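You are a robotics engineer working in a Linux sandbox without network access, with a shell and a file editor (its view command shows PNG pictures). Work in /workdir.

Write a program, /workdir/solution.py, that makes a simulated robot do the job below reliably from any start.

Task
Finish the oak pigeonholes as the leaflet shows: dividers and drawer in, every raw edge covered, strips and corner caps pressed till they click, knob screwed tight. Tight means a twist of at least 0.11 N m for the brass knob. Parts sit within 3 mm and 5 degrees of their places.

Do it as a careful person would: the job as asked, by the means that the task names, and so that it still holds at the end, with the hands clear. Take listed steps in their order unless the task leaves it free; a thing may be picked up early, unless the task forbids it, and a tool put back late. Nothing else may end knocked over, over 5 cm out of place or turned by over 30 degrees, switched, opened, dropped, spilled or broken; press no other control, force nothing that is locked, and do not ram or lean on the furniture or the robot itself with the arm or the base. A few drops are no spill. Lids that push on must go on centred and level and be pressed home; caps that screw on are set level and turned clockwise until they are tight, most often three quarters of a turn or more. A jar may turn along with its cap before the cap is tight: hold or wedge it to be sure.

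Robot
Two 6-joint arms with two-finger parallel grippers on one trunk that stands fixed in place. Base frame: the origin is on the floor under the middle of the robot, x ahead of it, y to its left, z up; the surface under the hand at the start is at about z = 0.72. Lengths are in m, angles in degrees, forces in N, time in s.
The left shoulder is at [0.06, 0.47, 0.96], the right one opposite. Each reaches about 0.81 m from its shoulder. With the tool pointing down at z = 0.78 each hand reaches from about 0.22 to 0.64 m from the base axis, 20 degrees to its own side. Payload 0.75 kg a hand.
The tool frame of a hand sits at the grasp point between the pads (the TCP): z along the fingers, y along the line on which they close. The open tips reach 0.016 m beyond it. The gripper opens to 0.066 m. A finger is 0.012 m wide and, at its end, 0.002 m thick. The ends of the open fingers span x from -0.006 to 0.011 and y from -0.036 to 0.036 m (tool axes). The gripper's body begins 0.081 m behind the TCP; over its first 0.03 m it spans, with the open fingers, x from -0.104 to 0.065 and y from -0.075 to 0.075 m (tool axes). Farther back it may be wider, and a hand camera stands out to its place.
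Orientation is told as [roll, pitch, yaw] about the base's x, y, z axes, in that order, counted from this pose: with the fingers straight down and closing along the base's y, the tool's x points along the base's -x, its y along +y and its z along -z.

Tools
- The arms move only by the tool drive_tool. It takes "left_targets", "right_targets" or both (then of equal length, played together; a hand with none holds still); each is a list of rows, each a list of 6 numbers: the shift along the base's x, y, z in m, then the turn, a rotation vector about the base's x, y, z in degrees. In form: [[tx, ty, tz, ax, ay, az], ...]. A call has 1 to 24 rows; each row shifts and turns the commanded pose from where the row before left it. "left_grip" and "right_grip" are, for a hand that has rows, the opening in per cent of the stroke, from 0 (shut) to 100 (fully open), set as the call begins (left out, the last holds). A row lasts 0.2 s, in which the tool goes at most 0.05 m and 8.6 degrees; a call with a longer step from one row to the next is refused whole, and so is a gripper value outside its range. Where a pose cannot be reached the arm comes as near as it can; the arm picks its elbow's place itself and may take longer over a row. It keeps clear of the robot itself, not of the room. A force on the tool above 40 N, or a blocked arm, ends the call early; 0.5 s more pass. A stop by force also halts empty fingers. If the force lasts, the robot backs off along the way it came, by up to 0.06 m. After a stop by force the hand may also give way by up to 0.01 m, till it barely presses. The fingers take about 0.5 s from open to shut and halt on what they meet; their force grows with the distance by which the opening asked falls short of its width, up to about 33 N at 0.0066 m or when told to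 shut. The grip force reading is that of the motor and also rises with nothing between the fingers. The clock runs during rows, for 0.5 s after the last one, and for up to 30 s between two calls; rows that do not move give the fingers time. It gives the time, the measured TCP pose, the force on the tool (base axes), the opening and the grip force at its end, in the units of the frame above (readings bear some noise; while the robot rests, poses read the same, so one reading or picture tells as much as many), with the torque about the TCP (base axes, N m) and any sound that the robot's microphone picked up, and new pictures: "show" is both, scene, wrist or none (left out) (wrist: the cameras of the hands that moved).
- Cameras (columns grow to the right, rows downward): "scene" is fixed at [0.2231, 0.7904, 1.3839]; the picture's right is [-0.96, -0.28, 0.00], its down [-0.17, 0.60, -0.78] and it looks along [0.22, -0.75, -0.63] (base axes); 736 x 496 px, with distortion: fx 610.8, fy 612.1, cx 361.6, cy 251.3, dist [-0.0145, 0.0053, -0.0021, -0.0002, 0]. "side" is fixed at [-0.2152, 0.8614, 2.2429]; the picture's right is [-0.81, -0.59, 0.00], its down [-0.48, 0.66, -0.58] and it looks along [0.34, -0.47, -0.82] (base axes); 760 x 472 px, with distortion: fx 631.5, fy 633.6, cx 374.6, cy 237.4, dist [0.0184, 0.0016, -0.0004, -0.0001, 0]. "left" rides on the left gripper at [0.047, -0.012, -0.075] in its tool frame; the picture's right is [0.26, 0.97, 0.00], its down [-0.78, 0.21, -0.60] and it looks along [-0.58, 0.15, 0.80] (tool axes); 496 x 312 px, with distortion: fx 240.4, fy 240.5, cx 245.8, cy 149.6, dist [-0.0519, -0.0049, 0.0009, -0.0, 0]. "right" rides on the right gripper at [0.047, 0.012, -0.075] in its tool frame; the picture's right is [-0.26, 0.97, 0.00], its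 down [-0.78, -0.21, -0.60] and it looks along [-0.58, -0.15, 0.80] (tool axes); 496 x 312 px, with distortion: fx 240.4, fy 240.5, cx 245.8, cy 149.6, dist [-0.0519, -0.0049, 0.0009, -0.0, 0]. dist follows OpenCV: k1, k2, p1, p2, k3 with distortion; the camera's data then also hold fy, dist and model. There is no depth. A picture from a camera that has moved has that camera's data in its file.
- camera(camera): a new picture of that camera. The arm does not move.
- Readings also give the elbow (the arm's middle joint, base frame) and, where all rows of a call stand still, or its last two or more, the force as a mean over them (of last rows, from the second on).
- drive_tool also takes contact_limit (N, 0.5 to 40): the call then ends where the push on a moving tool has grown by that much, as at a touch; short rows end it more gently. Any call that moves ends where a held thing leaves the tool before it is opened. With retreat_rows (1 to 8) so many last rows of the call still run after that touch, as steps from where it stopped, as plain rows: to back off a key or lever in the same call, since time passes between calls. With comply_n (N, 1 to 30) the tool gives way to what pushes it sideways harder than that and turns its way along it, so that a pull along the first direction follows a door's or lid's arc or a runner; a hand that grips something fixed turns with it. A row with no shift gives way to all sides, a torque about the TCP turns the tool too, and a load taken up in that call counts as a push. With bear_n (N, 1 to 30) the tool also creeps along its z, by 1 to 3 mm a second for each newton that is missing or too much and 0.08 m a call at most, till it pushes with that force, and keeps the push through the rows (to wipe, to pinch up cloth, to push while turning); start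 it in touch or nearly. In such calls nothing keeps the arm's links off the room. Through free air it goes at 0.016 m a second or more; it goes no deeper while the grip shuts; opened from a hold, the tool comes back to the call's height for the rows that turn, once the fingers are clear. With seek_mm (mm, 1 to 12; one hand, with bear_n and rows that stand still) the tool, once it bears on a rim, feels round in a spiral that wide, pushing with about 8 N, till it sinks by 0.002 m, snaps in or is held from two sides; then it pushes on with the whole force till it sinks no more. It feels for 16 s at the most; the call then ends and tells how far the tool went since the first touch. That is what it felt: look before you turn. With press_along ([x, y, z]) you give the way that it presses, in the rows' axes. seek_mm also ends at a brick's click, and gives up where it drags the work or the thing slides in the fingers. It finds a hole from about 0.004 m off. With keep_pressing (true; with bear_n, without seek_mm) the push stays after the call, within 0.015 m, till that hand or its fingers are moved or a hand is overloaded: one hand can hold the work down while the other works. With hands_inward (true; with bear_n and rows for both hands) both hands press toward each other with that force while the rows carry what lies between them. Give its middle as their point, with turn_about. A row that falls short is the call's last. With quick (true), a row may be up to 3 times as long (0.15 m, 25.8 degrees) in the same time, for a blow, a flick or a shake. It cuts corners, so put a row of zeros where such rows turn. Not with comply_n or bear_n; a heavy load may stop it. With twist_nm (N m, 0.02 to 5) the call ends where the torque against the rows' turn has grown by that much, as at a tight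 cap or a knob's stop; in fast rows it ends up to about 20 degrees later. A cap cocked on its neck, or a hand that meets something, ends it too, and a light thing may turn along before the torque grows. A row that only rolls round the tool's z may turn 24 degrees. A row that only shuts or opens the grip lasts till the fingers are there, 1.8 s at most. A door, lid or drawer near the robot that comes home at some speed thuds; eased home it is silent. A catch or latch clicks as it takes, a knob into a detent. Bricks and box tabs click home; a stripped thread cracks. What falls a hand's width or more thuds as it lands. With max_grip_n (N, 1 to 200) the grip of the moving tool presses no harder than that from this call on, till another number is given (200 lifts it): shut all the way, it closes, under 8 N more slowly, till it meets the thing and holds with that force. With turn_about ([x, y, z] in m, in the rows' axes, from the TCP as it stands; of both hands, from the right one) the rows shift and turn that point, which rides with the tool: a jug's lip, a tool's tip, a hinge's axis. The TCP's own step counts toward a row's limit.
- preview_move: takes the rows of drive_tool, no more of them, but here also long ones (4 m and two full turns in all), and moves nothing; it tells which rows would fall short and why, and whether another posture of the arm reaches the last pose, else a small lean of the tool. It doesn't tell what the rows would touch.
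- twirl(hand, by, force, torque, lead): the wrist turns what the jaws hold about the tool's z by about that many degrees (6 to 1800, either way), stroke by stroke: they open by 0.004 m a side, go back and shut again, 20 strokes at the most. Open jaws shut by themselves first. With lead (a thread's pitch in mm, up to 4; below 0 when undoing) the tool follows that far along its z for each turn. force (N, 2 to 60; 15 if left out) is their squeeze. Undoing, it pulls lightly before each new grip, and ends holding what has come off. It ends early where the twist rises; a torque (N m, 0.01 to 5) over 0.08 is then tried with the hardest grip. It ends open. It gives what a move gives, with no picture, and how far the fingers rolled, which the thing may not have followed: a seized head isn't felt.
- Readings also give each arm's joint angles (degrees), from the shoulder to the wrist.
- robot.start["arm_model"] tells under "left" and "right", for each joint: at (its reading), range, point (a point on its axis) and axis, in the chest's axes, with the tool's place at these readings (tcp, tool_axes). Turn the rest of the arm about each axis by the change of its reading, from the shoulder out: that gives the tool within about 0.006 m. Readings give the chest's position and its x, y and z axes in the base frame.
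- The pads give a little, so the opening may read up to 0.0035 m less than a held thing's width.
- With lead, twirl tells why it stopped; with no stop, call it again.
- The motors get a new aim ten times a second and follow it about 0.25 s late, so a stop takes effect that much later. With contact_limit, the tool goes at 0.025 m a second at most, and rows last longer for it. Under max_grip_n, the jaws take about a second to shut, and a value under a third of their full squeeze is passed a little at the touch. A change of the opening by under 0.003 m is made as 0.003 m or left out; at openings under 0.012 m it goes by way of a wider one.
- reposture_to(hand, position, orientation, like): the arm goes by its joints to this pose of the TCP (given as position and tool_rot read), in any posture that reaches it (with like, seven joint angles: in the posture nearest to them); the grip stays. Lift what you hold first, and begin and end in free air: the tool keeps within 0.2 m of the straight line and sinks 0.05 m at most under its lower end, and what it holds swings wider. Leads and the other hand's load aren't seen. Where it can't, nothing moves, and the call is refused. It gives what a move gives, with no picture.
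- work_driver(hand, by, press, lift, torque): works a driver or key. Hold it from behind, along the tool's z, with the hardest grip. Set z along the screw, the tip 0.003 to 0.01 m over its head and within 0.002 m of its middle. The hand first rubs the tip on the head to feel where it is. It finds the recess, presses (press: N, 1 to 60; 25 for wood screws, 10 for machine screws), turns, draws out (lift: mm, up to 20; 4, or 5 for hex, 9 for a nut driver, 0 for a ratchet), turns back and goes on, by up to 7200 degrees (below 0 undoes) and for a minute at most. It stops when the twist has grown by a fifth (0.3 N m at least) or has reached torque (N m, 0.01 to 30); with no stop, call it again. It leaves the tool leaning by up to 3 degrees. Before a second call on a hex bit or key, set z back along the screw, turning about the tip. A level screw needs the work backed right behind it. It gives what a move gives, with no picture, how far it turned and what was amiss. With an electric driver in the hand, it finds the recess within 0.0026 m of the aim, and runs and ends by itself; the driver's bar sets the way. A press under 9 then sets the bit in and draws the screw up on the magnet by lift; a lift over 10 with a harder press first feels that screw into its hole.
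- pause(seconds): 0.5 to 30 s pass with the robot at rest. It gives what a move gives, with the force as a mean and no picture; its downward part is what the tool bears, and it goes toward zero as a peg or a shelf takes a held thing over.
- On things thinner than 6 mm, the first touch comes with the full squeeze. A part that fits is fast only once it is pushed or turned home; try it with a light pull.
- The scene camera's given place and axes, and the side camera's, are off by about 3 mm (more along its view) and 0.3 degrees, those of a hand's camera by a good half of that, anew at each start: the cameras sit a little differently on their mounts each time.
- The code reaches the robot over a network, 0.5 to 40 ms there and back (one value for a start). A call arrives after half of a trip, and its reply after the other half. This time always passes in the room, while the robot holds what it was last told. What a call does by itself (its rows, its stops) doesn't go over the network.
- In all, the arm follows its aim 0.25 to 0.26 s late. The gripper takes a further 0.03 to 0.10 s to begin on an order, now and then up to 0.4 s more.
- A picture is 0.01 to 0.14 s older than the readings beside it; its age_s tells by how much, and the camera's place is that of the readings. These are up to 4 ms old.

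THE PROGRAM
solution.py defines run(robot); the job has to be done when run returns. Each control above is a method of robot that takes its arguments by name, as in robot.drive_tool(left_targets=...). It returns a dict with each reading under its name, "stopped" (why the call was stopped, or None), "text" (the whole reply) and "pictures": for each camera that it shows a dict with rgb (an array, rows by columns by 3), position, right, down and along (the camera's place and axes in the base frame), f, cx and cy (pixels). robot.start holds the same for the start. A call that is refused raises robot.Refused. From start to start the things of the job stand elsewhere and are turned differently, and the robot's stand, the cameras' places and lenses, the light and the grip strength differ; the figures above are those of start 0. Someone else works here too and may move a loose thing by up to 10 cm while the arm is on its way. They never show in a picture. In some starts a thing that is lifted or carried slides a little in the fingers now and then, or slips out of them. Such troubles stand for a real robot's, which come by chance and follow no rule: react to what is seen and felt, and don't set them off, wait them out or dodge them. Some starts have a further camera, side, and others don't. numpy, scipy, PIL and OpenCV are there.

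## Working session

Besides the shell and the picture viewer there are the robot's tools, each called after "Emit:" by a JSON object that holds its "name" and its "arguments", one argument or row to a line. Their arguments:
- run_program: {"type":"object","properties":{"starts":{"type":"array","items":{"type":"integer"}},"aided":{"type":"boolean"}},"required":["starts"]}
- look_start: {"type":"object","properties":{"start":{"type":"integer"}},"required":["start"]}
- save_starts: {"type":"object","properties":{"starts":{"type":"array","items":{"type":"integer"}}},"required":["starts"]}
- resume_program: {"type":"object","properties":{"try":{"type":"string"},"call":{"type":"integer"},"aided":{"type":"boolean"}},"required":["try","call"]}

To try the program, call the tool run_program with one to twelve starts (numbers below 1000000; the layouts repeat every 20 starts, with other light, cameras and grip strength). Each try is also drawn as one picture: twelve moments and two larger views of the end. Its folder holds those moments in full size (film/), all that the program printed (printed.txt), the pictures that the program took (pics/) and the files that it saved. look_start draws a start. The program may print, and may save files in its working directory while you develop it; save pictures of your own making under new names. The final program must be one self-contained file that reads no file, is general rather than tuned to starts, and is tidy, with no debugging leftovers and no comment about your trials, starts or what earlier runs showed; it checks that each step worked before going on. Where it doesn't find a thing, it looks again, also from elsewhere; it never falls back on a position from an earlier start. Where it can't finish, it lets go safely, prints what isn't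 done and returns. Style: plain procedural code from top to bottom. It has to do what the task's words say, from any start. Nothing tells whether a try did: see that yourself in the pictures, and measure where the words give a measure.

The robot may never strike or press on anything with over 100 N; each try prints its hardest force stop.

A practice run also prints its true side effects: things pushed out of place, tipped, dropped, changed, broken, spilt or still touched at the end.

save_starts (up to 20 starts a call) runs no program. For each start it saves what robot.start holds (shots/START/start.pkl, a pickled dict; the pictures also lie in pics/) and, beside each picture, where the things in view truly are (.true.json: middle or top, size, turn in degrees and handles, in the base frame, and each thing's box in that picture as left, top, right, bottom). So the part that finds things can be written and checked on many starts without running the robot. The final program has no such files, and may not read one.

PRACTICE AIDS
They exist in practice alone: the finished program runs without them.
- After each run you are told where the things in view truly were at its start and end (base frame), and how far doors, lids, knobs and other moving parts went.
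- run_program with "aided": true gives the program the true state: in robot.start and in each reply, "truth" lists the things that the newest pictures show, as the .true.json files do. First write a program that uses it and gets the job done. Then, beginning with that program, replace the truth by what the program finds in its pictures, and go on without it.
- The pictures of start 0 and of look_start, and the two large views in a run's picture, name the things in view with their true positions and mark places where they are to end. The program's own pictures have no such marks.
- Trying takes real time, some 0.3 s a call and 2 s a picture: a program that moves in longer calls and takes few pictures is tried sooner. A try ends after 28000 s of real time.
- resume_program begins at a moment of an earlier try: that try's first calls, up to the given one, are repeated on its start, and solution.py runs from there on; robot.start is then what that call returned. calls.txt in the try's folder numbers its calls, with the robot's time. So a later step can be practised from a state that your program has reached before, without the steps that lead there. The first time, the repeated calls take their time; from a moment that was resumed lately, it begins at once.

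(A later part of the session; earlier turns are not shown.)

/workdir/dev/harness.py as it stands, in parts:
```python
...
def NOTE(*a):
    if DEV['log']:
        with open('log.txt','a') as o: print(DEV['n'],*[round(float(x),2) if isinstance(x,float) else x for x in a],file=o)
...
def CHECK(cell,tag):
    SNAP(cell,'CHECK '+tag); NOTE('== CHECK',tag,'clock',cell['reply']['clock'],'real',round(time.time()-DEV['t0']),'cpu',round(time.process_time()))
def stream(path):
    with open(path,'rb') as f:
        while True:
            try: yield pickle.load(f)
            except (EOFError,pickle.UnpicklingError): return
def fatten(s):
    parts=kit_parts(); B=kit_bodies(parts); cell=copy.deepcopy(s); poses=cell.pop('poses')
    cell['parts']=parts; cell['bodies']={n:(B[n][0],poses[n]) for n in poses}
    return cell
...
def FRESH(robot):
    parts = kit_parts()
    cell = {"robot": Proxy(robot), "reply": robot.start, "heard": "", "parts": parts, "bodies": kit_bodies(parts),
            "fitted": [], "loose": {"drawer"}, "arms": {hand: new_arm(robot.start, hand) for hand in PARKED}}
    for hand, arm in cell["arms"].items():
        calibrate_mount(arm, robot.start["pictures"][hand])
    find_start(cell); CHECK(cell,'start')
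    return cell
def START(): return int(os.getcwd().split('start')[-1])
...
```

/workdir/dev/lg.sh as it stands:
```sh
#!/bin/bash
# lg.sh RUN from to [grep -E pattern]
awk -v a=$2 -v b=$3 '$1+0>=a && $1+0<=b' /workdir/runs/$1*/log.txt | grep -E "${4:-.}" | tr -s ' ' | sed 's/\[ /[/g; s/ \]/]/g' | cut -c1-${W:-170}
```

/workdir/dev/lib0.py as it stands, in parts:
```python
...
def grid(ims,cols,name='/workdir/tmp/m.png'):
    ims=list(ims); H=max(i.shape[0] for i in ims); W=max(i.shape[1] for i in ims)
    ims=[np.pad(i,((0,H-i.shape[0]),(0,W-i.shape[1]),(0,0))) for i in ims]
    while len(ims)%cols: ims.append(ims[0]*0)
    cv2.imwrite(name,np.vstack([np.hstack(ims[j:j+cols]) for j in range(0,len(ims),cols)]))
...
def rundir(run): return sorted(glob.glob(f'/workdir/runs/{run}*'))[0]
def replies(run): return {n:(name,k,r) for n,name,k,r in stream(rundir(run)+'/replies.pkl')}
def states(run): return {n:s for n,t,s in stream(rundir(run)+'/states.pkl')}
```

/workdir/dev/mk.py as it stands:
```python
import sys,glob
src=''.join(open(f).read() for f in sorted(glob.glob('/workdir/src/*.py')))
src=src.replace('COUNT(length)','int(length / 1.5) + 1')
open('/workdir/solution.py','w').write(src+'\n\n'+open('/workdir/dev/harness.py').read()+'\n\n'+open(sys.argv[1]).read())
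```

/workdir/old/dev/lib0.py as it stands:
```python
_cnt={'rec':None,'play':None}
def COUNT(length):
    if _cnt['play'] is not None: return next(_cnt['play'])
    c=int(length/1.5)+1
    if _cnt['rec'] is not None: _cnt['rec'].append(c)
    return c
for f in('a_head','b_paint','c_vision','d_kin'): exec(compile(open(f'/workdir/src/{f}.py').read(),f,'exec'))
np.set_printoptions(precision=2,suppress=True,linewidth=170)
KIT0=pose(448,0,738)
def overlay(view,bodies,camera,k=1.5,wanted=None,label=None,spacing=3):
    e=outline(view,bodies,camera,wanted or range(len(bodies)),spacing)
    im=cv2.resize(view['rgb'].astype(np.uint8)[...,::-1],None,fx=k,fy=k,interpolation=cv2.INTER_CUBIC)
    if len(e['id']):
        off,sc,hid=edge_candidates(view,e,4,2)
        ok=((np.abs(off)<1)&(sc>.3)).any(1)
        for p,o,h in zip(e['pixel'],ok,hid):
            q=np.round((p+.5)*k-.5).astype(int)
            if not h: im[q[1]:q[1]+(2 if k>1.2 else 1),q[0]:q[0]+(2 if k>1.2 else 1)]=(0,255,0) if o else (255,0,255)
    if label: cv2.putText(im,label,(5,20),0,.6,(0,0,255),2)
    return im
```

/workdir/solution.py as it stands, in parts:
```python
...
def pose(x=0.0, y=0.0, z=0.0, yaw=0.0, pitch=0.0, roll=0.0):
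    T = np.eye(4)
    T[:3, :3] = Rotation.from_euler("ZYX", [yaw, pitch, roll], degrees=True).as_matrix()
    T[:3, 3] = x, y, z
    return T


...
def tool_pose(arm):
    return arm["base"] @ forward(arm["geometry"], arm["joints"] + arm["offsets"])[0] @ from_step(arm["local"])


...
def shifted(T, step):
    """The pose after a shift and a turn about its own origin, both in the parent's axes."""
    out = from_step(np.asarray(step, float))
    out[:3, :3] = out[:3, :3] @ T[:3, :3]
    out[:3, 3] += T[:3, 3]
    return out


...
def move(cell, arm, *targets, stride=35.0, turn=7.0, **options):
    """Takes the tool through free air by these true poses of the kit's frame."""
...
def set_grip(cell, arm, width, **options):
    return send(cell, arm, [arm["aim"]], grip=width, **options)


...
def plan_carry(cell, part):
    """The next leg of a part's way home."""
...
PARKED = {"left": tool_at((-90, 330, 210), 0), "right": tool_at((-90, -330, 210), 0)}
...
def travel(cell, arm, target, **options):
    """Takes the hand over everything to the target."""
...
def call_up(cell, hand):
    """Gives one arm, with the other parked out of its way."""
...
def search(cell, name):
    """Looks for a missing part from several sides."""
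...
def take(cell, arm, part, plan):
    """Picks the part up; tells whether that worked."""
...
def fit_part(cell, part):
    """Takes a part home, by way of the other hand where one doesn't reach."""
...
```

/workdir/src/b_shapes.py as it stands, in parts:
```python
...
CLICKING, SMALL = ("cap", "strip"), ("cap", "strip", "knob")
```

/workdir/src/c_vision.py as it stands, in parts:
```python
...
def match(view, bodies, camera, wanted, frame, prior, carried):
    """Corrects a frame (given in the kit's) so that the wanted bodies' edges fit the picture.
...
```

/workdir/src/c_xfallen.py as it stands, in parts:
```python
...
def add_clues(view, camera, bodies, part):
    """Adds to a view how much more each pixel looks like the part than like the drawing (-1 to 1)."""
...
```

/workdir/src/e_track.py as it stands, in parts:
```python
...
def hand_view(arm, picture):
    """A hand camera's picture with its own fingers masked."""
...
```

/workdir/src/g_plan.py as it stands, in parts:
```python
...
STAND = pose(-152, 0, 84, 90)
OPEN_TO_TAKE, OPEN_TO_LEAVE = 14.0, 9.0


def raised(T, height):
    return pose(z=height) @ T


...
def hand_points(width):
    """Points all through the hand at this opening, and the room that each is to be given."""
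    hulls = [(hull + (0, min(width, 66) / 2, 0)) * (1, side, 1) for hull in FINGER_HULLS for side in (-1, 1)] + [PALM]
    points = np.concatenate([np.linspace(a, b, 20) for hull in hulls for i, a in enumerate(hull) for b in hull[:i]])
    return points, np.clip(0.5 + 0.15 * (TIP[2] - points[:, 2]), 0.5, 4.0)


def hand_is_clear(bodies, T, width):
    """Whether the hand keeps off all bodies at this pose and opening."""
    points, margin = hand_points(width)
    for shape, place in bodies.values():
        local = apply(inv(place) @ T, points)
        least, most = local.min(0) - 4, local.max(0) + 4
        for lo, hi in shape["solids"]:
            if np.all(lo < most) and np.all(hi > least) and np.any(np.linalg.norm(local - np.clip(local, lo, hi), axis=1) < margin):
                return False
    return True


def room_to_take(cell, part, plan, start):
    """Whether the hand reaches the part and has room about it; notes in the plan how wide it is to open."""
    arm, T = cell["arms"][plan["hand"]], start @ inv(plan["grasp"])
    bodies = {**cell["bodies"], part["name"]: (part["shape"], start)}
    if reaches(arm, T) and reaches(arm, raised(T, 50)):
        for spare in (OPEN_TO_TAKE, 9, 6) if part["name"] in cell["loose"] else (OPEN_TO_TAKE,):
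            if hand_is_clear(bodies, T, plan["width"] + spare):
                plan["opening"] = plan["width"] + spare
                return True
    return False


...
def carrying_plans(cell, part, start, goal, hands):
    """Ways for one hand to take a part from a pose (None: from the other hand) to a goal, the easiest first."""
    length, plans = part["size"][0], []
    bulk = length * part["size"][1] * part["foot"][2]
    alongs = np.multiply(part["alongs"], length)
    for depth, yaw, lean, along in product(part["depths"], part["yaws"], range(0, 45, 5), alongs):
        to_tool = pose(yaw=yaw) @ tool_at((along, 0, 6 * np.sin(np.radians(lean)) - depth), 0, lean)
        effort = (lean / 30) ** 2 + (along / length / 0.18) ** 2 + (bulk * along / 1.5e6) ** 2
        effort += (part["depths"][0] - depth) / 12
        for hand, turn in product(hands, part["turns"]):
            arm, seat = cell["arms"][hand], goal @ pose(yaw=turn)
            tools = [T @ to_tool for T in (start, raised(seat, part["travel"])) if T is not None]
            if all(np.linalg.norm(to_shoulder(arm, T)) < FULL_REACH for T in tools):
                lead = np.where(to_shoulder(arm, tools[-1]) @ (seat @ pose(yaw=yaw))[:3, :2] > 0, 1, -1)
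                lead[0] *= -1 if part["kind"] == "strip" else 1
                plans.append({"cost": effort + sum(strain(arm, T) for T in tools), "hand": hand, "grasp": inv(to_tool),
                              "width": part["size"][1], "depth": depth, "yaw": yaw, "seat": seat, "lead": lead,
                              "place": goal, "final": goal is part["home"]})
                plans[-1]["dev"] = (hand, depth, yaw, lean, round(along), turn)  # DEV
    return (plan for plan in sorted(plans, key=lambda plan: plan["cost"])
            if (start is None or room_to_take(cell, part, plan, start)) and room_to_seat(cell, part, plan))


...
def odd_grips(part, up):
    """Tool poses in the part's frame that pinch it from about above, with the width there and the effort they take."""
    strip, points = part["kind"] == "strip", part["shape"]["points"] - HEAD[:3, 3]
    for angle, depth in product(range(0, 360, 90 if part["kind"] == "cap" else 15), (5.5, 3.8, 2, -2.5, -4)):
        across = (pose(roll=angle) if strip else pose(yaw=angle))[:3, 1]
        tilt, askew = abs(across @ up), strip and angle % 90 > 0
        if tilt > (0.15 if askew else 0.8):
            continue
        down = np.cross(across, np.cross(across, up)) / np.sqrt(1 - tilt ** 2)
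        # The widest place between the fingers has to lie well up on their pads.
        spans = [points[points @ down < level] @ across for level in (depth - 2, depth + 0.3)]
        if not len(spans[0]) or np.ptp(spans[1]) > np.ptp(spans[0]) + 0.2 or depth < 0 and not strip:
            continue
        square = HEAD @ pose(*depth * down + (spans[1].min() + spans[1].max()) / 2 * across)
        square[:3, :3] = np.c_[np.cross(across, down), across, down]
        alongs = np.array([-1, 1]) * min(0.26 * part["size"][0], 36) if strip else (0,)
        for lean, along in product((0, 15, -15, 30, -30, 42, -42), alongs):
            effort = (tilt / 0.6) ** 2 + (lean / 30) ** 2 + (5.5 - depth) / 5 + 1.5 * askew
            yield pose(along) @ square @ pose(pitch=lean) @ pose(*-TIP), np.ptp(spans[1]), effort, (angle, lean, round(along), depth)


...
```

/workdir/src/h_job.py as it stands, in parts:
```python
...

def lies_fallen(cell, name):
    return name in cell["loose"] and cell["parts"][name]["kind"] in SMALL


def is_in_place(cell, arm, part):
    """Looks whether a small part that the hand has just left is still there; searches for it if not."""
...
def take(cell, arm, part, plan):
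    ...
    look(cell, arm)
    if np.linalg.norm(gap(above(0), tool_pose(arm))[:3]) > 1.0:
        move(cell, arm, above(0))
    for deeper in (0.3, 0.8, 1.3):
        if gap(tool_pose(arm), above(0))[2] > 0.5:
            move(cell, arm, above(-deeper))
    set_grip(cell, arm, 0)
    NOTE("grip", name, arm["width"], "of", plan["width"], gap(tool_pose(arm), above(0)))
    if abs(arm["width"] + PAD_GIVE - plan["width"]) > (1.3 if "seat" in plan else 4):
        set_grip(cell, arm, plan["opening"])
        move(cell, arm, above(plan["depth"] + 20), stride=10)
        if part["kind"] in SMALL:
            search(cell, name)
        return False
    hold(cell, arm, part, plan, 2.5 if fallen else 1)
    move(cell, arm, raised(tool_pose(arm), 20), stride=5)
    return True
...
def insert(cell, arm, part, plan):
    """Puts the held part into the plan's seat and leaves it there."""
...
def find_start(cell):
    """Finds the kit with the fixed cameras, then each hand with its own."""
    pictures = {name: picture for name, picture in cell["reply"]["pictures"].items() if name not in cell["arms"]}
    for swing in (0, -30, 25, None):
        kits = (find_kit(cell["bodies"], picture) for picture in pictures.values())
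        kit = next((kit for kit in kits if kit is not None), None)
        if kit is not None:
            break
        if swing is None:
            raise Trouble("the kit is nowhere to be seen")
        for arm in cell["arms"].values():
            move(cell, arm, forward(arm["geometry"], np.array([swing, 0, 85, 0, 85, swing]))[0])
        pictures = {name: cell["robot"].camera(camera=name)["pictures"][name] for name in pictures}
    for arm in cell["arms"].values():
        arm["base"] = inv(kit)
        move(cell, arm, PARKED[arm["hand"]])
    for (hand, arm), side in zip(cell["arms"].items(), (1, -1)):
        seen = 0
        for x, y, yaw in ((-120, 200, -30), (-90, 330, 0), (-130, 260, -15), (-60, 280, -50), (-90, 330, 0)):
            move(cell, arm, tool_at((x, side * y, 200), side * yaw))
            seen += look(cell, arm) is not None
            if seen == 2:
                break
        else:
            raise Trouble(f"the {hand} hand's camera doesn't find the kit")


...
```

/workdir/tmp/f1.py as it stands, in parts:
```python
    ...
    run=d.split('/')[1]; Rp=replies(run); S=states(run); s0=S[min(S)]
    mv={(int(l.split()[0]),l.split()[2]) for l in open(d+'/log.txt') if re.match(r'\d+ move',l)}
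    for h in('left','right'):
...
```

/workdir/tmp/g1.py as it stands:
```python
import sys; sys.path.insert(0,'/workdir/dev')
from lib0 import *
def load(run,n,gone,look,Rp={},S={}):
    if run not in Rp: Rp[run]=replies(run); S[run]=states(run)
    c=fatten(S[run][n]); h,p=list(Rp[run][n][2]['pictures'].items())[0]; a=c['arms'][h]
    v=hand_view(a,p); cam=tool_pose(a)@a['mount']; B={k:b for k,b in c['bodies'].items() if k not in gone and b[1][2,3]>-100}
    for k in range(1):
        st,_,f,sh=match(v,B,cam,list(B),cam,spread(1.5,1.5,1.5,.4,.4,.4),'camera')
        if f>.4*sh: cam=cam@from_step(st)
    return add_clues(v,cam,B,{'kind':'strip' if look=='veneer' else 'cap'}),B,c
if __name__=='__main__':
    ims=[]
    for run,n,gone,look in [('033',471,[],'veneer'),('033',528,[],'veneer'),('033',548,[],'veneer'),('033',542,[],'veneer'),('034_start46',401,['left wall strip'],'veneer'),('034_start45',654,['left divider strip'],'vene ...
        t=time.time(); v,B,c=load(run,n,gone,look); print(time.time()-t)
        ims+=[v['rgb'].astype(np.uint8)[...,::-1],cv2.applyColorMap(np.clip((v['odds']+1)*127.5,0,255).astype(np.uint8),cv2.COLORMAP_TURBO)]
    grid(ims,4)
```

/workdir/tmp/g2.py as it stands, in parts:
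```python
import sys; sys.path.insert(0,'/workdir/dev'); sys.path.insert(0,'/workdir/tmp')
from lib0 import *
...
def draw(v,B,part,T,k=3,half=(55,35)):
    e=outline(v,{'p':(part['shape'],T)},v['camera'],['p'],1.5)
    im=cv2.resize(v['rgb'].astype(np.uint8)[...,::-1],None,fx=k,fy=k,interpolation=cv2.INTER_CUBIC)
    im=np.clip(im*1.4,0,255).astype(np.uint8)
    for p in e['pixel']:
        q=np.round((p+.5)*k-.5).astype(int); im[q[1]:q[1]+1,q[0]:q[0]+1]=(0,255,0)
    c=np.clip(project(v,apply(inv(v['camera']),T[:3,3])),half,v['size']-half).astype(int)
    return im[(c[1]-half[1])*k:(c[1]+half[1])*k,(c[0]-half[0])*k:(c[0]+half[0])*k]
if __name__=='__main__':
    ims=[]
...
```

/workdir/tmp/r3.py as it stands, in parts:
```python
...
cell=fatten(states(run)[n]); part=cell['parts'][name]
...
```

```bash
cd /workdir; python3 - <<'E'
p='src/g_plan.py'; s=open(p).read()
s=s.replace('''def hand_is_clear(bodies, T, width):
    """Whether the hand keeps off all bodies at this pose and opening."""
    points, margin = hand_points(width)
''','''def hand_is_clear(bodies, T, width, care=1.0):
    """Whether the hand keeps off all bodies at this pose and opening."""
    points, margin = hand_points(width)
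    margin = care * margin
''')
s=s.replace('''        for spare in (OPEN_TO_TAKE, 9, 6) if part["name"] in cell["loose"] else (OPEN_TO_TAKE,):
            if hand_is_clear(bodies, T, plan["width"] + spare):
''','''        for spare, care in NARROWER if lies_fallen(cell, part["name"]) else NARROWER[:1]:
            if hand_is_clear(bodies, T, plan["width"] + spare, care):
''')
s=s.replace('''OPEN_TO_TAKE, OPEN_TO_LEAVE = 14.0, 9.0
''','''OPEN_TO_TAKE, OPEN_TO_LEAVE = 14.0, 9.0
NARROWER = [(OPEN_TO_TAKE, 1), (9, 1), (6, 0.8), (5, 0.2)]
''')
s=s.replace('''    for depth, yaw, lean, along in product(part["depths"], part["yaws"], range(0, 45, 5), alongs):
''','''    leans = range(0, 60 if part["kind"] in ("cap", "knob") and part["name"] in cell["loose"] else 45, 5)
    for depth, yaw, lean, along in product(part["depths"], part["yaws"], leans, alongs):
''')
s=s.replace('''(5.5, 3.8, 2, -2.5, -4)):''','''(5.5, 3.8, 2, 0, -2.6, -4)):''')
s=s.replace('''        # The widest place between the fingers has to lie well up on their pads.
        spans = [points[points @ down < level] @ across for level in (depth - 2, depth + 0.3)]
        if not len(spans[0]) or np.ptp(spans[1]) > np.ptp(spans[0]) + 0.2 or depth < 0 and not strip:
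            continue
''','''        spans = [points[points @ down < level] @ across for level in (depth - 2, depth + 0.3)]
        if not len(spans[0]) or depth < 1 and not strip:
            continue
        tapering = np.ptp(spans[1]) > np.ptp(spans[0]) + 0.2
''')
s=s.replace("+ 1.5 * askew\n","+ 1.5 * askew + 3 * tapering\n")
s=s.replace('''def raised(T, height):''','''def lies_fallen(cell, name):
    return name in cell["loose"] and cell["parts"][name]["kind"] in SMALL


def raised(T, height):''')
open(p,'w').write(s)
p='src/h_job.py'; s=open(p).read()
s=s.replace('''def lies_fallen(cell, name):
    return name in cell["loose"] and cell["parts"][name]["kind"] in SMALL


''','')
s=s.replace('''(1.3 if "seat" in plan else 4)''','1.3')
open(p,'w').write(s)
E
python3 tmp/h1.py | cut -c1-140
```

```text
far strip            (-5, -264, 0, 0, 45)  ('right', 315, 30, 36, -4) 9 ('left', 6.4, 0, 20, 0, 180) False (np.float64(1.9), [-60, 90, 210],
far strip            (-5, -264, 0, 0, 90)  ('right', 270, 0, 36, -4) 9 ('left', 6.4, 0, 5, 0, 180) False (np.float64(2.0), [-60, 0, 250], [[
far strip            (-5, -264, 0, 0, -90)  NO PAIR [] 4.8
far strip            (-5, -264, 0, 0, 180)  ('right', 180, 0, 36, -4) 5 ('left', 6.4, 0, 5, 0, 180) False (np.float64(1.4), [-60, 0, 250], [
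left wall strip      (-55, -264, 0, 0, 45)  ('right', 315, 15, 36, -2.6) 14 ('left', 6.4, 0, 25, -7, 0) False (np.float64(1.3), [-60, 0, 250
left wall strip      (-55, -264, 0, 0, 90)  ('right', 270, 0, 36, -2.6) 14 ('left', 6.4, 180, 0, 0, 180) True (np.float64(2.6), [-60, 0, 210
left wall strip      (-55, -264, 0, 0, -90)  ('right', 90, 0, 36, -2.6) 14 ('left', 6.4, 180, 0, 0, 180) True (np.float64(2.8), [-60, 0, 210
left wall strip      (-55, -264, 0, 0, 180)  ('right', 180, 0, 36, -4) 14 ('left', 6.4, 180, 0, 0, 180) True (np.float64(6.0), [-60, 0, 210]
middle divider strip (110, -340, 0, 0, 45)  NO PAIR [('right', 135, 15, -20, -2.6), ('right', 135, 15, -20, -4), ('right', 315, 0, -20, -2.6
middle divider strip (110, -340, 0, 0, 90)  ('right', 270, 0, 20, -2.6) 6 ('left', 6.4, 0, 20, 0, 180) True (np.float64(1.7), [-60, 0, 290],
middle divider strip (110, -340, 0, 0, -90)  ('right', 90, 0, 20, -2.6) 6 ('left', 6.4, 0, 20, 0, 180) True (np.float64(0.5), [-130, 0, 210]
middle divider strip (110, -340, 0, 0, 180)  ('right', 180, 0, 20, -4) 14 ('left', 6.4, 0, 20, 0, 180) True (np.float64(1.1), [-60, 0, 250],
far right cap        (-80, 370, 0, 90, 0)  direct ('left', 7.7, 0, 50, 0, 0) False 0.6
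far right cap        (-80, 370, 70, 90, 0)  direct ('left', 7.7, 0, 45, 0, 270) False 1.0
far right cap        (-80, 370, 160, 90, 0)  ('left', 180, 30, 0, 3.8) 14 ('right', 7.7, 90, 15, 0, 270) True (np.float64(1.1), [-60, 0, 210
far right cap        (-80, 370, 250, 90, 0)  direct ('left', 7.7, 0, 50, 0, 0) False 1.4
far right cap        (-80, 370, 20, 180, 0)  ('left', 0, 0, 0, 3.8) 14 ('right', 7.7, 90, 15, 0, 270) True (np.float64(2.0), [-60, 0, 210], 
far right cap        (-80, 370, 30, 58, 0)  direct ('left', 7.7, 0, 15, 0, 270) False 0.3
far right cap        (-80, 370, 200, 58, 0)  direct ('left', 7.7, 0, 5, 0, 270) False 0.4
far left cap         (-80, 370, 0, 90, 0)  direct ('left', 7.7, 0, 50, 0, 0) True 0.1
far left cap         (-80, 370, 70, 90, 0)  direct ('left', 7.7, 0, 40, 0, 0) True 0.3
far left cap         (-80, 370, 160, 90, 0)  ('left', 180, 15, 0, 2) 14 ('right', 7.7, 180, 40, 0, 270) False (np.float64(3.5), [-60, 0, 210
far left cap         (-80, 370, 250, 90, 0)  direct ('left', 7.7, 0, 50, 0, 0) True 0.4
far left cap         (-80, 370, 20, 180, 0)  ('left', 0, 0, 0, 3.8) 14 ('right', 7.7, 90, 35, 0, 0) False (np.float64(1.6), [-60, 0, 210], [
far left cap         (-80, 370, 30, 58, 0)  direct ('left', 7.7, 0, 20, 0, 0) True 0.0
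far left cap         (-80, 370, 200, 58, 0)  direct ('left', 7.7, 0, 20, 0, 0) True 0.1
knob                 (-80, 270, 0, 90, 0)  direct ('left', 9, 0, 45, 0, 270) True 0.3
knob                 (-80, 270, 70, 90, 0)  direct ('left', 9, 0, 45, 0, 270) True 1.1
knob                 (-80, 270, 20, 180, 0)  ('left', 60, 0, 0, 3.8) 14 ('right', 9, 0, 5, 0, 45) True (np.float64(3.8), [-60, 0, 250], [[43
```

```bash
cd /workdir; cat >> dev/harness.py <<'E'
def DROP(cell,name,h,dx=0,dy=0,yaw=0,roll=0,pitch=0,fit=True):
    part=cell['parts'][name]
    try:
        plan=plan_carry(cell,part); arm=call_up(cell,plan['hand'])
        try:
            if take(cell,arm,part,plan):
                T=raised(tool_pose(arm),h-20); move(cell,arm,T,shifted(T,(dx,dy,0,roll,pitch,yaw)))
                arm['held']=None; set_grip(cell,arm,66)
        except Slipped as e: NOTE('NATURAL SLIP'); arm['held']=None
        CHECK(cell,'dropped '+name)
        search(cell,name)
        if fit: fit_part(cell,part); CHECK(cell,'OK '+name); print('ok',name)
    except Exception:
        NOTE('FAILED',traceback.format_exc()); print(name,traceback.format_exc()[-200:]); CHECK(cell,'failed '+name)
        for hand,arm in cell['arms'].items():
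            try: arm['held']=None; set_grip(cell,arm,50); move(cell,arm,tool_pose(arm)@pose(z=-40)); travel(cell,arm,PARKED[hand])
            except Exception: NOTE('FAILED TO PARK',traceback.format_exc()); return False
    return True
def NO_DIVIDERS(cell):
    for n in list(cell['parts']):
        if n.endswith(('upright strip','divider strip')): del cell['parts'][n]
E
cat > tmp/k1.py <<'E'
def run(robot):
    cell=FRESH(robot); NO_DIVIDERS(cell); r=np.random.default_rng(START())
    for name in ('right wall strip','far right cap','near strip','far left cap'):
        if 'cap' in name: ok=DROP(cell,name,r.uniform(50,120),r.uniform(0,10),r.uniform(-10,10),r.uniform(-20,20),r.uniform(-15,15),r.uniform(-10,10))
        else: ok=DROP(cell,name,r.uniform(60,120),0,r.uniform(6,16)*r.choice([-1,1]),r.uniform(-4,4),r.uniform(-15,15))
        if not ok: break
E
python3 dev/mk.py tmp/k1.py; python3 -c "import ast;ast.parse(open('solution.py').read())"; python3 -m pyflakes solution.py 2>/dev/null | head
```

```text
(no output)
```

Emit:
{"name": "run_program", "arguments": {
  "starts": [50,51,52,53]
}}

```text
start 50: the program ran to its end; ended at 461 s after 197 calls; force stops 0; side effects: none; picture: runs/035_start50/film.png
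truly, at the start (base frame, m): upright divider middle [0.503, 0.375, 0.768], turned -90.0 degrees; upright divider middle [0.503, 0.325, 0.768], turned -90.0 degrees; short divider middle [0.558, 0.275, 0.768], turned 0.0 degrees; short divider middle [0.448, 0.275, 0.768], turned 0.0 degrees; short divider middle [0.558, 0.225, 0.768], turned 0.0 degrees; little drawer middle [0.443, 0.21, 0.784], turned 0.0 degrees; corner cap middle [0.338, 0.375, 0.739], turned -90.0 degrees; corner cap middle [0.338, 0.333, 0.739], turned -90.0 degrees; corner cap middle [0.338, 0.291, 0.739], turned -90.0 degrees; corner cap middle [0.338, 0.249, 0.739], turned -90.0 degrees; long edge strip middle [0.448, -0.22, 0.747], turned 0.0 degrees; medium edge strip middle [0.398, -0.298, 0.747], turned -90.0 degrees; medium edge strip middle [0.398, -0.376, 0.747], turned -90.0 degrees; long edge strip middle [0.448, -0.259, 0.747], turned 0.0 degrees; medium edge strip middle [0.398, -0.337, 0.747], turned -90.0 degrees; medium edge strip middle [0.398, -0.415, 0.747], turned -90.0 degrees
truly, at the end (base frame, m): upright divider middle [0.503, 0.375, 0.768], turned -90.0 degrees; upright divider middle [0.503, 0.325, 0.768], turned -90.0 degrees; short divider middle [0.558, 0.275, 0.768], turned 0.0 degrees; short divider middle [0.448, 0.275, 0.768], turned 0.0 degrees; short divider middle [0.558, 0.225, 0.768], turned 0.0 degrees; little drawer middle [0.443, 0.21, 0.784], turned 0.0 degrees; corner cap middle [0.554, -0.158, 0.829], turned 90.0 degrees; corner cap middle [0.338, 0.333, 0.739], turned -90.0 degrees; corner cap middle [0.367, 0.366, 0.746], turned -68.0 degrees; corner cap middle [0.338, 0.249, 0.739], turned -90.0 degrees; long edge strip middle [0.447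, -0.2, 0.744], turned -2.0 degrees; medium edge strip middle [0.398, -0.298, 0.747], turned -90.0 degrees; medium edge strip middle [0.398, -0.376, 0.747], turned -90.0 degrees; long edge strip middle [0.448, -0.259, 0.747], turned 0.0 degrees; medium edge strip middle [0.398, -0.337, 0.747], turned -90.0 degrees; medium edge strip middle [0.395, -0.391, 0.746], turned -81.0 degrees
right wall strip lan = carry(cell, part)
  File "solution.py", line 1742, in carry
    raise Trouble(f"no hand can take the {name} to its place")
<run_path>.Trouble: no hand can take the right wall strip to its place

ok far right cap
near strip 
    plan = carry(cell, part)
  File "solution.py", line 1742, in carry
    raise Trouble(f"no hand can take the {name} to its place")
<run_path>.Trouble: no hand can take the near strip to its place

far left cap    plan = carry(cell, part)
  File "solution.py", line 1742, in carry
    raise Trouble(f"no hand can take the {name} to its place")
<run_path>.Trouble: no hand can take the far left cap to its place

start 51: the program ran to its end; ended at 651 s after 294 calls; force stops 0; side effects: none; picture: runs/035_start51/film.png
truly, at the start (base frame, m): upright divider middle [0.503, 0.375, 0.768], turned -90.0 degrees; upright divider middle [0.503, 0.325, 0.768], turned -90.0 degrees; short divider middle [0.558, 0.275, 0.768], turned 0.0 degrees; short divider middle [0.448, 0.275, 0.768], turned 0.0 degrees; short divider middle [0.558, 0.225, 0.768], turned 0.0 degrees; little drawer middle [0.443, 0.21, 0.784], turned 0.0 degrees; corner cap middle [0.338, 0.375, 0.739], turned -90.0 degrees; corner cap middle [0.338, 0.333, 0.739], turned -90.0 degrees; corner cap middle [0.338, 0.291, 0.739], turned -90.0 degrees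; corner cap middle [0.338, 0.249, 0.739], turned -90.0 degrees; long edge strip middle [0.448, -0.22, 0.747], turned 0.0 degrees; medium edge strip middle [0.398, -0.298, 0.747], turned -90.0 degrees; medium edge strip middle [0.398, -0.376, 0.747], turned -90.0 degrees; long edge strip middle [0.448, -0.259, 0.747], turned 0.0 degrees; medium edge strip middle [0.398, -0.337, 0.747], turned -90.0 degrees; medium edge strip middle [0.398, -0.415, 0.747], turned -90.0 degrees
truly, at the end (base frame, m): upright divider middle [0.503, 0.375, 0.768], turned -90.0 degrees; upright divider middle [0.503, 0.325, 0.768], turned -90.0 degrees; short divider middle [0.558, 0.275, 0.768], turned 0.0 degrees; short divider middle [0.448, 0.275, 0.768], turned 0.0 degrees; short divider middle [0.558, 0.225, 0.768], turned 0.0 degrees; little drawer middle [0.443, 0.21, 0.784], turned 0.0 degrees; corner cap middle [0.554, -0.158, 0.829], turned 89.0 degrees; corner cap middle [0.338, 0.333, 0.739], turned -90.0 degrees; corner cap middle [0.555, 0.127, 0.829], turned 89.0 degrees; corner cap middle [0.338, 0.249, 0.739], turned -90.0 degrees; long edge strip middle [0.351, -0.015, 0.829], turned 90.0 degrees; medium edge strip middle [0.398, -0.298, 0.747], turned -90.0 degrees; medium edge strip middle [0.398, -0.376, 0.747], turned -90.0 degrees; long edge strip middle [0.448, -0.26, 0.747], turned 0.0 degrees; medium edge strip middle [0.398, -0.337, 0.747], turned -90.0 degrees; medium edge strip middle [0.452, -0.136, 0.752], turned -84.0 degrees
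the right wall strip slipped out of the right hand
right wall strip lan = carry(cell, part)
  File "solution.py", line 1742, in carry
    raise Trouble(f"no hand can take the {name} to its place")
<run_path>.Trouble: no hand can take the right wall strip to its place

ok far right cap
ok near strip
ok far left cap

start 52: the program ran to its end; ended at 591 s after 259 calls; force stops 0; side effects: none; picture: runs/035_start52/film.png
truly, at the start (base frame, m): upright divider middle [0.503, 0.375, 0.768], turned -90.0 degrees; upright divider middle [0.503, 0.325, 0.768], turned -90.0 degrees; short divider middle [0.558, 0.275, 0.768], turned 0.0 degrees; short divider middle [0.448, 0.275, 0.768], turned 0.0 degrees; short divider middle [0.558, 0.225, 0.768], turned 0.0 degrees; little drawer middle [0.443, 0.21, 0.784], turned 0.0 degrees; corner cap middle [0.338, 0.375, 0.739], turned -90.0 degrees; corner cap middle [0.338, 0.333, 0.739], turned -90.0 degrees; corner cap middle [0.338, 0.291, 0.739], turned -90.0 degrees; corner cap middle [0.338, 0.249, 0.739], turned -90.0 degrees; long edge strip middle [0.448, -0.22, 0.747], turned 0.0 degrees; medium edge strip middle [0.398, -0.298, 0.747], turned -90.0 degrees; medium edge strip middle [0.398, -0.376, 0.747], turned -90.0 degrees; long edge strip middle [0.448, -0.259, 0.747], turned 0.0 degrees; medium edge strip middle [0.398, -0.337, 0.747], turned -90.0 degrees; medium edge strip middle [0.398, -0.415, 0.747], turned -90.0 degrees
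truly, at the end (base frame, m): upright divider middle [0.503, 0.375, 0.768], turned -90.0 degrees; upright divider middle [0.503, 0.325, 0.768], turned -90.0 degrees; short divider middle [0.558, 0.275, 0.768], turned 0.0 degrees; short divider middle [0.448, 0.275, 0.768], turned 0.0 degrees; short divider middle [0.558, 0.225, 0.768], turned 0.0 degrees; little drawer middle [0.443, 0.21, 0.784], turned 0.0 degrees; corner cap middle [0.549, -0.161, 0.837], turned -100.0 degrees; corner cap middle [0.338, 0.333, 0.739], turned -89.0 degrees; corner cap middle [0.408, -0.052, 0.751], turned -27.0 degrees; corner cap middle [0.338, 0.249, 0.739], turned -90.0 degrees; long edge strip middle [0.452, -0.188, 0.749], turned 0.0 degrees; medium edge strip middle [0.398, -0.298, 0.747], turned -90.0 degrees; medium edge strip middle [0.398, -0.376, 0.747], turned -90.0 degrees; long edge strip middle [0.448, -0.259, 0.747], turned 0.0 degrees; medium edge strip middle [0.398, -0.337, 0.747], turned -90.0 degrees; medium edge strip middle [0.391, -0.486, 0.728], turned -95.0 degrees
right wall strip lan = carry(cell, part)
  File "solution.py", line 1742, in carry
    raise Trouble(f"no hand can take the {name} to its place")
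<run_path>.Trouble: no hand can take the right wall strip to its place

far right cap 
  File "solution.py", line 1300, in travel
    raise Trouble(f"the {arm['hand']} hand doesn't get to {np.round(target[:3, 3])}")
<run_path>.Trouble: the right hand doesn't get to [  94. -153.  156.]

near strip 
    plan = carry(cell, part)
  File "solution.py", line 1742, in carry
    raise Trouble(f"no hand can take the {name} to its place")
<run_path>.Trouble: no hand can take the near strip to its place

far left cap 
  File "solution.py", line 1300, in travel
    raise Trouble(f"the {arm['hand']} hand doesn't get to {np.round(target[:3, 3])}")
<run_path>.Trouble: the right hand doesn't get to [-111. -139.  159.]

start 53: the program ran to its end; ended at 384 s after 156 calls; force stops 0; side effects: none; picture: runs/035_start53/film.png
truly, at the start (base frame, m): upright divider middle [0.503, 0.375, 0.768], turned -90.0 degrees; upright divider middle [0.503, 0.325, 0.768], turned -90.0 degrees; short divider middle [0.558, 0.275, 0.768], turned 0.0 degrees; short divider middle [0.448, 0.275, 0.768], turned 0.0 degrees; short divider middle [0.558, 0.225, 0.768], turned 0.0 degrees; little drawer middle [0.443, 0.21, 0.784], turned 0.0 degrees; corner cap middle [0.338, 0.375, 0.739], turned -90.0 degrees; corner cap middle [0.338, 0.333, 0.739], turned -90.0 degrees; corner cap middle [0.338, 0.291, 0.739], turned -90.0 degrees; corner cap middle [0.338, 0.249, 0.739], turned -90.0 degrees; long edge strip middle [0.448, -0.22, 0.747], turned 0.0 degrees; medium edge strip middle [0.398, -0.298, 0.747], turned -90.0 degrees; medium edge strip middle [0.398, -0.376, 0.747], turned -90.0 degrees; long edge strip middle [0.448, -0.259, 0.747], turned 0.0 degrees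; medium edge strip middle [0.398, -0.337, 0.747], turned -90.0 degrees; medium edge strip middle [0.398, -0.415, 0.747], turned -90.0 degrees
truly, at the end (base frame, m): upright divider middle [0.503, 0.375, 0.768], turned -90.0 degrees; upright divider middle [0.503, 0.325, 0.768], turned -90.0 degrees; short divider middle [0.558, 0.275, 0.768], turned 0.0 degrees; short divider middle [0.448, 0.275, 0.768], turned 0.0 degrees; short divider middle [0.558, 0.225, 0.768], turned 0.0 degrees; little drawer middle [0.443, 0.21, 0.784], turned 0.0 degrees; corner cap middle [0.354, 0.342, 0.747], turned 101.0 degrees; corner cap middle [0.338, 0.333, 0.739], turned -90.0 degrees; corner cap middle [0.31, 0.287, 0.747], turned -30.0 degrees; corner cap middle [0.338, 0.249, 0.739], turned -90.0 degrees; long edge strip middle [0.447, -0.243, 0.746], turned 0.0 degrees; medium edge strip middle [0.398, -0.298, 0.747], turned -90.0 degrees; medium edge strip middle [0.398, -0.376, 0.747], turned -90.0 degrees; long edge strip middle [0.448, -0.259, 0.747], turned 0.0 degrees; medium edge strip middle [0.398, -0.337, 0.747], turned -90.0 degrees; medium edge strip middle [0.4, -0.393, 0.746], turned -88.0 degrees
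right wall strip lan = carry(cell, part)
  File "solution.py", line 1742, in carry
    raise Trouble(f"no hand can take the {name} to its place")
<run_path>.Trouble: no hand can take the right wall strip to its place

far right cap   plan = carry(cell, part)
  File "solution.py", line 1742, in carry
    raise Trouble(f"no hand can take the {name} to its place")
<run_path>.Trouble: no hand can take the far right cap to its place

near strip 
    plan = carry(cell, part)
  File "solution.py", line 1742, in carry
    raise Trouble(f"no hand can take the {name} to its place")
<run_path>.Trouble: no hand can take the near strip to its place

far left cap    plan = carry(cell, part)
  File "solution.py", line 1742, in carry
    raise Trouble(f"no hand can take the {name} to its place")
<run_path>.Trouble: no hand can take the far left cap to its place
```

```bash
cd /workdir; for s in 50 51 52 53; do echo "--- $s"; W=175 dev/lg.sh 035_start$s 0 999 "rough|fallen |PLAN|meet|taken over| grip |NATURAL|in place|== CHECK (OK|failed)|\*\*\*" | sed 's/clock.*//' ; done
```

```text
--- 50
18 grip right wall strip 14.9 of 16 [0.48 -0.17 0.07 0.02 -0. 0.09]
21 *** drive_tool ['heard: thud']
27 rough right wall strip [-60.2 -374.8 10. 0. 0. 180.] 2.6213129 3
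38 fallen right wall strip [-56.91 -369.58 8.32] [179.97 0.03 90.94] 0.64 8
38 == CHECK failed right wall strip 
54 grip far right cap 14.6 of 16 [-1.51 0.58 -0.29 -0. 0.13 -0.19]
57 *** drive_tool ['heard: thud']
63 rough far right cap [-108.98 387.32 10. 0. 0. 0.] 2.5637949 3
78 fallen far right cap [-102.59 386.62 11.12] [13.02 57.69 0.46] 0.65 8
78 PLAN far right cap ('left', 7.7, 0, 45, 0, 270) ('left', 7.7, 0, 45, 0, 270) False
87 grip far right cap 14.6 of 16 [0.66 0.08 -0.16 -0.01 -0.25 -0.15]
101 PLAN far right cap ('right', 7.7, 180, 10, 0, 180) ('right', 7.7, 180, 10, 0, 180) True
110 grip far right cap 14.6 of 16 [-0.57 -1.01 -0.58 -0.17 0.22 0.05]
121 *** drive_tool ['heard: snap']
124 == CHECK OK far right cap 
131 grip near strip 14.9 of 16 [-0.43 -0.22 -0.05 -0.09 -0.05 -0.25]
140 rough near strip [-2.84 -184.13 8.52 0.03 1.24 -2.49] 2.5197718 3
151 fallen near strip [-5.69 -189.47 6.11] [178.16 -0.48 -90.07] 0.67 8
151 == CHECK failed near strip 
166 grip far left cap 14.6 of 16 [-1.46 1.03 -1.8 0.17 0.46 -0.19]
169 *** drive_tool ['heard: thud']
175 rough far left cap [-90.6 315.39 10. 0. 0. 0.] 2.668766 3
190 fallen far left cap [-85.97 320.9 -8.7] [99.29 58.56 14.33] 0.73 8
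190 == CHECK failed far left cap 
--- 51
18 grip right wall strip 14.7 of 16 [2.59 0.24 0.57 0.01 -0.14 -0.12]
21 *** drive_tool ['heard: thud']
27 rough right wall strip [-53.63 -416.29 10. 0. 0. -3.69] 2.6944 3
38 fallen right wall strip [-54.35 -418. 11.44] [177.6 -0.3 -5.91] 0.73 8
38 PLAN right wall strip ('right', 6.4, 180, 0, 15, 180) ('right', 6.4, 180, 0, 15, 180) True
47 grip right wall strip 16.0 of 16 [-1.19 -0.37 -0.92 0.08 0.2 0.14]
51 *** drive_tool ['stopped in row 3 (right hand): the held thing left the tool; the commanded pose is now the measured one']
57 rough right wall strip [3.92 -118.27 29.68 0. 11.87 0.] 0.90838456 3
68 fallen right wall strip [11.94 -118.27 10.72] [-176.32 2.86 77.55] 0.55 8
68 == CHECK failed right wall strip 
83 grip far right cap 14.5 of 16 [-0.08 0.41 0.12 0.01 -0.14 -0.16]
92 rough far right cap [-113.63 398.69 14. 0. 0. 0.] 2.7590206 3
107 fallen far right cap [-112.68 397.27 17.39] [-4.42 -6.86 0.27] 0.69 8
107 PLAN far right cap ('left', 7.7, 0, 0, 0, 270) ('left', 7.7, 0, 0, 0, 270) False
116 grip far right cap 14.5 of 16 [0.8 -0.03 -0.02 0.07 0.07 0.06]
129 PLAN far right cap ('right', 7.7, 180, 35, 0, 180) ('right', 7.7, 180, 35, 0, 180) True
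138 grip far right cap 14.5 of 16 [-0.43 -0.04 -1.67 -0.3 0.26 -0.23]
150 *** drive_tool ['heard: snap']
153 == CHECK OK far right cap 
161 grip near strip 14.7 of 16 [-0.94 -0.24 -0.78 0.01 0.57 -0.23]
164 *** drive_tool ['heard: thud']
170 rough near strip [1.75 -223.82 10.53 -0.03 2.49 1.24] 2.4639933 3
181 fallen near strip [-1.87 -229.81 8.32] [-177.95 0.11 -88.91] 0.83 8
181 PLAN near strip ('right', 270, 0, -36, -2.6) ('left', 6.4, 0, 10, 0, 180) True
190 grip near strip 6.7 of 8.0 [-0.65 -0.87 -0.18 0.03 0.12 -0.05]
193 meet 2.8 [-60. 0. 210. -53.95 -14.56 -7.35]
205 taken over 15.0 [1.29 0.39 0.05 -0.27 0.25 0.25]
227 *** drive_tool ['heard: snap']
230 == CHECK OK near strip 
238 grip far left cap 14.5 of 16 [4.04 -0.8 -0.01 -0.15 -0.23 0.9]
241 *** drive_tool ['heard: thud']
247 rough far left cap [-113.55 304.53 6. 0. 0. 0.] 2.7571359 3
262 fallen far left cap [-116.39 305.93 9.24] [-158.5 18.01 12.24] 0.66 8
262 PLAN far left cap ('left', 7.7, 0, 20, 0, 0) ('left', 7.7, 0, 20, 0, 0) True
270 grip far left cap 14.5 of 16 [-1.68 0.75 -0.66 -0.1 0.08 0.2]
289 in place far left cap 0.66 1476.21
293 *** drive_tool ['heard: snap']
294 == CHECK OK far left cap 
--- 52
18 grip right wall strip 14.9 of 16 [-0.33 0.16 -0.57 -0.13 0.09 -0.04]
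27 rough right wall strip [-64.81 -476.67 -10. 0. 0. 174.8] 2.3821461 3
38 fallen right wall strip [-61.24 -467.12 -7.7] [175.44 1.22 81.99] 0.32 8
38 == CHECK failed right wall strip 
53 grip far right cap 14.3 of 16 [-0.36 0.49 -0.47 0.12 -0.19 -0.41]
56 *** drive_tool ['heard: thud']
62 rough far right cap [-90.3 340.67 6. 0. 0. 0.] 2.6595368 3
77 fallen far right cap [-88.01 341.65 9.55] [162. 5.17 15.25] 0.7 8
77 PLAN far right cap ('left', 7.7, 270, 5, 0, 0) ('left', 7.7, 270, 5, 0, 0) False
87 grip far right cap 14.6 of 16 [1.21 -0.03 -0.51 0.02 -0.41 0.17]
101 PLAN far right cap ('right', 7.7, 90, 35, 0, 270) ('right', 7.7, 90, 35, 0, 270) True
109 grip far right cap 14.3 of 16 [-0.25 -0.48 -1.41 -0.27 0.3 0.2]
126 in place far right cap 0.52 1498.53
134 PLAN far right cap ('right', 7.7, 90, 15, 0, 270) ('right', 7.7, 90, 15, 0, 270) True
142 rough far right cap [98. -146.45 94. 0. 0. 0.] 2.627411 3
153 fallen far right cap [95.86 -145.73 90.07] [171.18 -1.06 173.33] 0.66 8
153 PLAN far right cap ('right', 0, -15, 0, 3.8) ('left', 7.7, 270, 0, 0, 0) False
153 == CHECK failed far right cap 
168 grip near strip 14.9 of 16 [0.61 0.08 0.48 -0.12 -0.06 -0.]
177 rough near strip [-1.7 -173.68 10. 0. 0. 180.] 2.3494391 3
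188 fallen near strip [-0.79 -170.92 4.69] [-179.46 -0.92 -177.53] 0.64 8
188 == CHECK failed near strip 
203 grip far left cap 14.6 of 16 [0.34 1.3 0.02 -0.12 0. 0.69]
212 rough far left cap [-115.17 329.55 6. 0. 0. 0.] 2.7189507 3
227 fallen far left cap [-114.71 331.19 -0.54] [-173.3 7.02 174.6] 0.69 8
227 PLAN far left cap ('left', 90, 0, 0, 2) ('right', 7.7, 180, 0, 0, 270) False
236 grip far left cap 14.6 of 16.0 [-0.68 0.92 -0.11 0.06 0.19 -0.02]
239 meet 2.81 [-60. 0. 250. 67.32 -46.39 54.95]
249 taken over 14.9 [-0.98 0.92 0.54 -0.19 0.08 -0.02]
253 == CHECK failed far left cap 
257 *** drive_tool ['heard: thud']
--- 53
18 grip right wall strip 14.8 of 16 [-1.31 0.3 -0.83 -0.03 0.33 -0.22]
27 rough right wall strip [-51.87 -377.12 3.74 0.02 -1.63 1.64] 2.5070422 3
38 fallen right wall strip [-53.27 -371.25 8.03] [1. -0.06 -90.23] 0.61 8
38 == CHECK failed right wall strip 
54 grip far right cap 14.8 of 16 [-1.94 0.82 -0.21 0.09 0.2 0.13]
57 *** drive_tool ['heard: thud']
63 rough far right cap [-97.8 358.97 6. 0. 0. 0.] 2.6824682 3
78 fallen far right cap [-99.16 358.52 9.77] [97.1 15.67 -0.66] 0.68 8
78 == CHECK failed far right cap 
93 grip near strip 14.8 of 16 [1.31 0. -0.76 -0.02 -0.22 0.01]
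102 rough near strip [-1.64 -227.48 5.59 0. 1.97 0.] 2.4046686 3
113 fallen near strip [-7.95 -235.08 8.01] [-179.82 0.39 -89.12] 0.79 8
113 == CHECK failed near strip 
128 grip far left cap 14.5 of 16 [0.74 -0.12 0.07 -0.06 -0.34 0.31]
131 *** drive_tool ['heard: thud']
137 rough far left cap [-143.08 303.36 6. 0. 0. 0.] 2.6789324 3
150 fallen far left cap [-143.95 302.54 9.65] [57.82 -3.15 -14.83] 0.63 8
150 == CHECK failed far left cap 
```

```bash
cd /workdir; cat > tmp/g3.py <<'E'
import sys; sys.path.insert(0,'/workdir/dev'); sys.path.insert(0,'/workdir/tmp')
from lib0 import *
import lib0,re
from g2 import draw
def cases(runs):
    out=[]
    for run in runs:
        L=open(rundir(run)+'/log.txt').read().split('\n'); Rp=None
        for i,l in enumerate(L):
            m=re.match(r'(\d+) fallen (.*?) \[',l)
            if m:
                n=int(m[1]); r=int([x for x in L[:i] if ' rough ' in x][-1].split()[0]); out.append((run,m[2],r,n))
    return out
def views_of(run,name,r,n,cache={}):
    f=f'/workdir/tmp/cache_{run}_{n}.pkl'
    if not os.path.exists(f):
        if run not in cache: cache.clear(); cache[run]=(replies(run),[(k,t,s) for k,t,s in stream(rundir(run)+'/states.pkl')])
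        Rp,S=cache[run]; out=[]
        for k,t,s in S:
            if t=='' and r-5<=k<=n and s['poses'][name][2,3]<-400:
                h,p=list(Rp[k][2]['pictures'].items())[0]; out.append((s,h,p))
        pickle.dump(out,open(f,'wb'))
    V=[]
    for s,h,p in pickle.load(open(f,'rb')):
        c=fatten(s); a=c['arms'][h]; V.append(add_clues(hand_view(a,p),tool_pose(a)@a['mount'],c['bodies'],c['parts'][name]))
    return V,c
def found(run,name,n):
    return [s for k,t,s in stream(rundir(run)+'/states.pkl') if k==n and t.startswith('CHECK found')][0]['poses'][name]
if __name__=='__main__':
    C=[c for c in cases(['035_start50','035_start51','035_start52','035_start53']) if 'cap' in c[1]]; ims=[]
    for run,name,r,n in C:
        V,c=views_of(run,name,r,n); T=found(run,name,n); print(run,name,n,len(V))
        row=[draw(v,None,c['parts'][name],T,3,(26,22)) for v in V[-5:]]
        v=V[-1]; vv={**v,'rgb':cv2.applyColorMap(np.clip((v['odds']+1)*127.5,0,255).astype(np.uint8),cv2.COLORMAP_TURBO)[...,::-1]/1.4}; row.append(draw(vv,None,c['parts'][name],T,3,(26,22)))
        ims+=row
    grid(ims,6)
E
python3 tmp/g3.py
```

```text
035_start50 far right cap 78 8
035_start50 far left cap 190 8
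035_start51 far right cap 107 8
035_start51 far left cap 262 8
035_start52 far right cap 77 8
035_start52 far right cap 153 8
035_start52 far left cap 227 8
035_start53 far right cap 78 8
035_start53 far left cap 150 8
```

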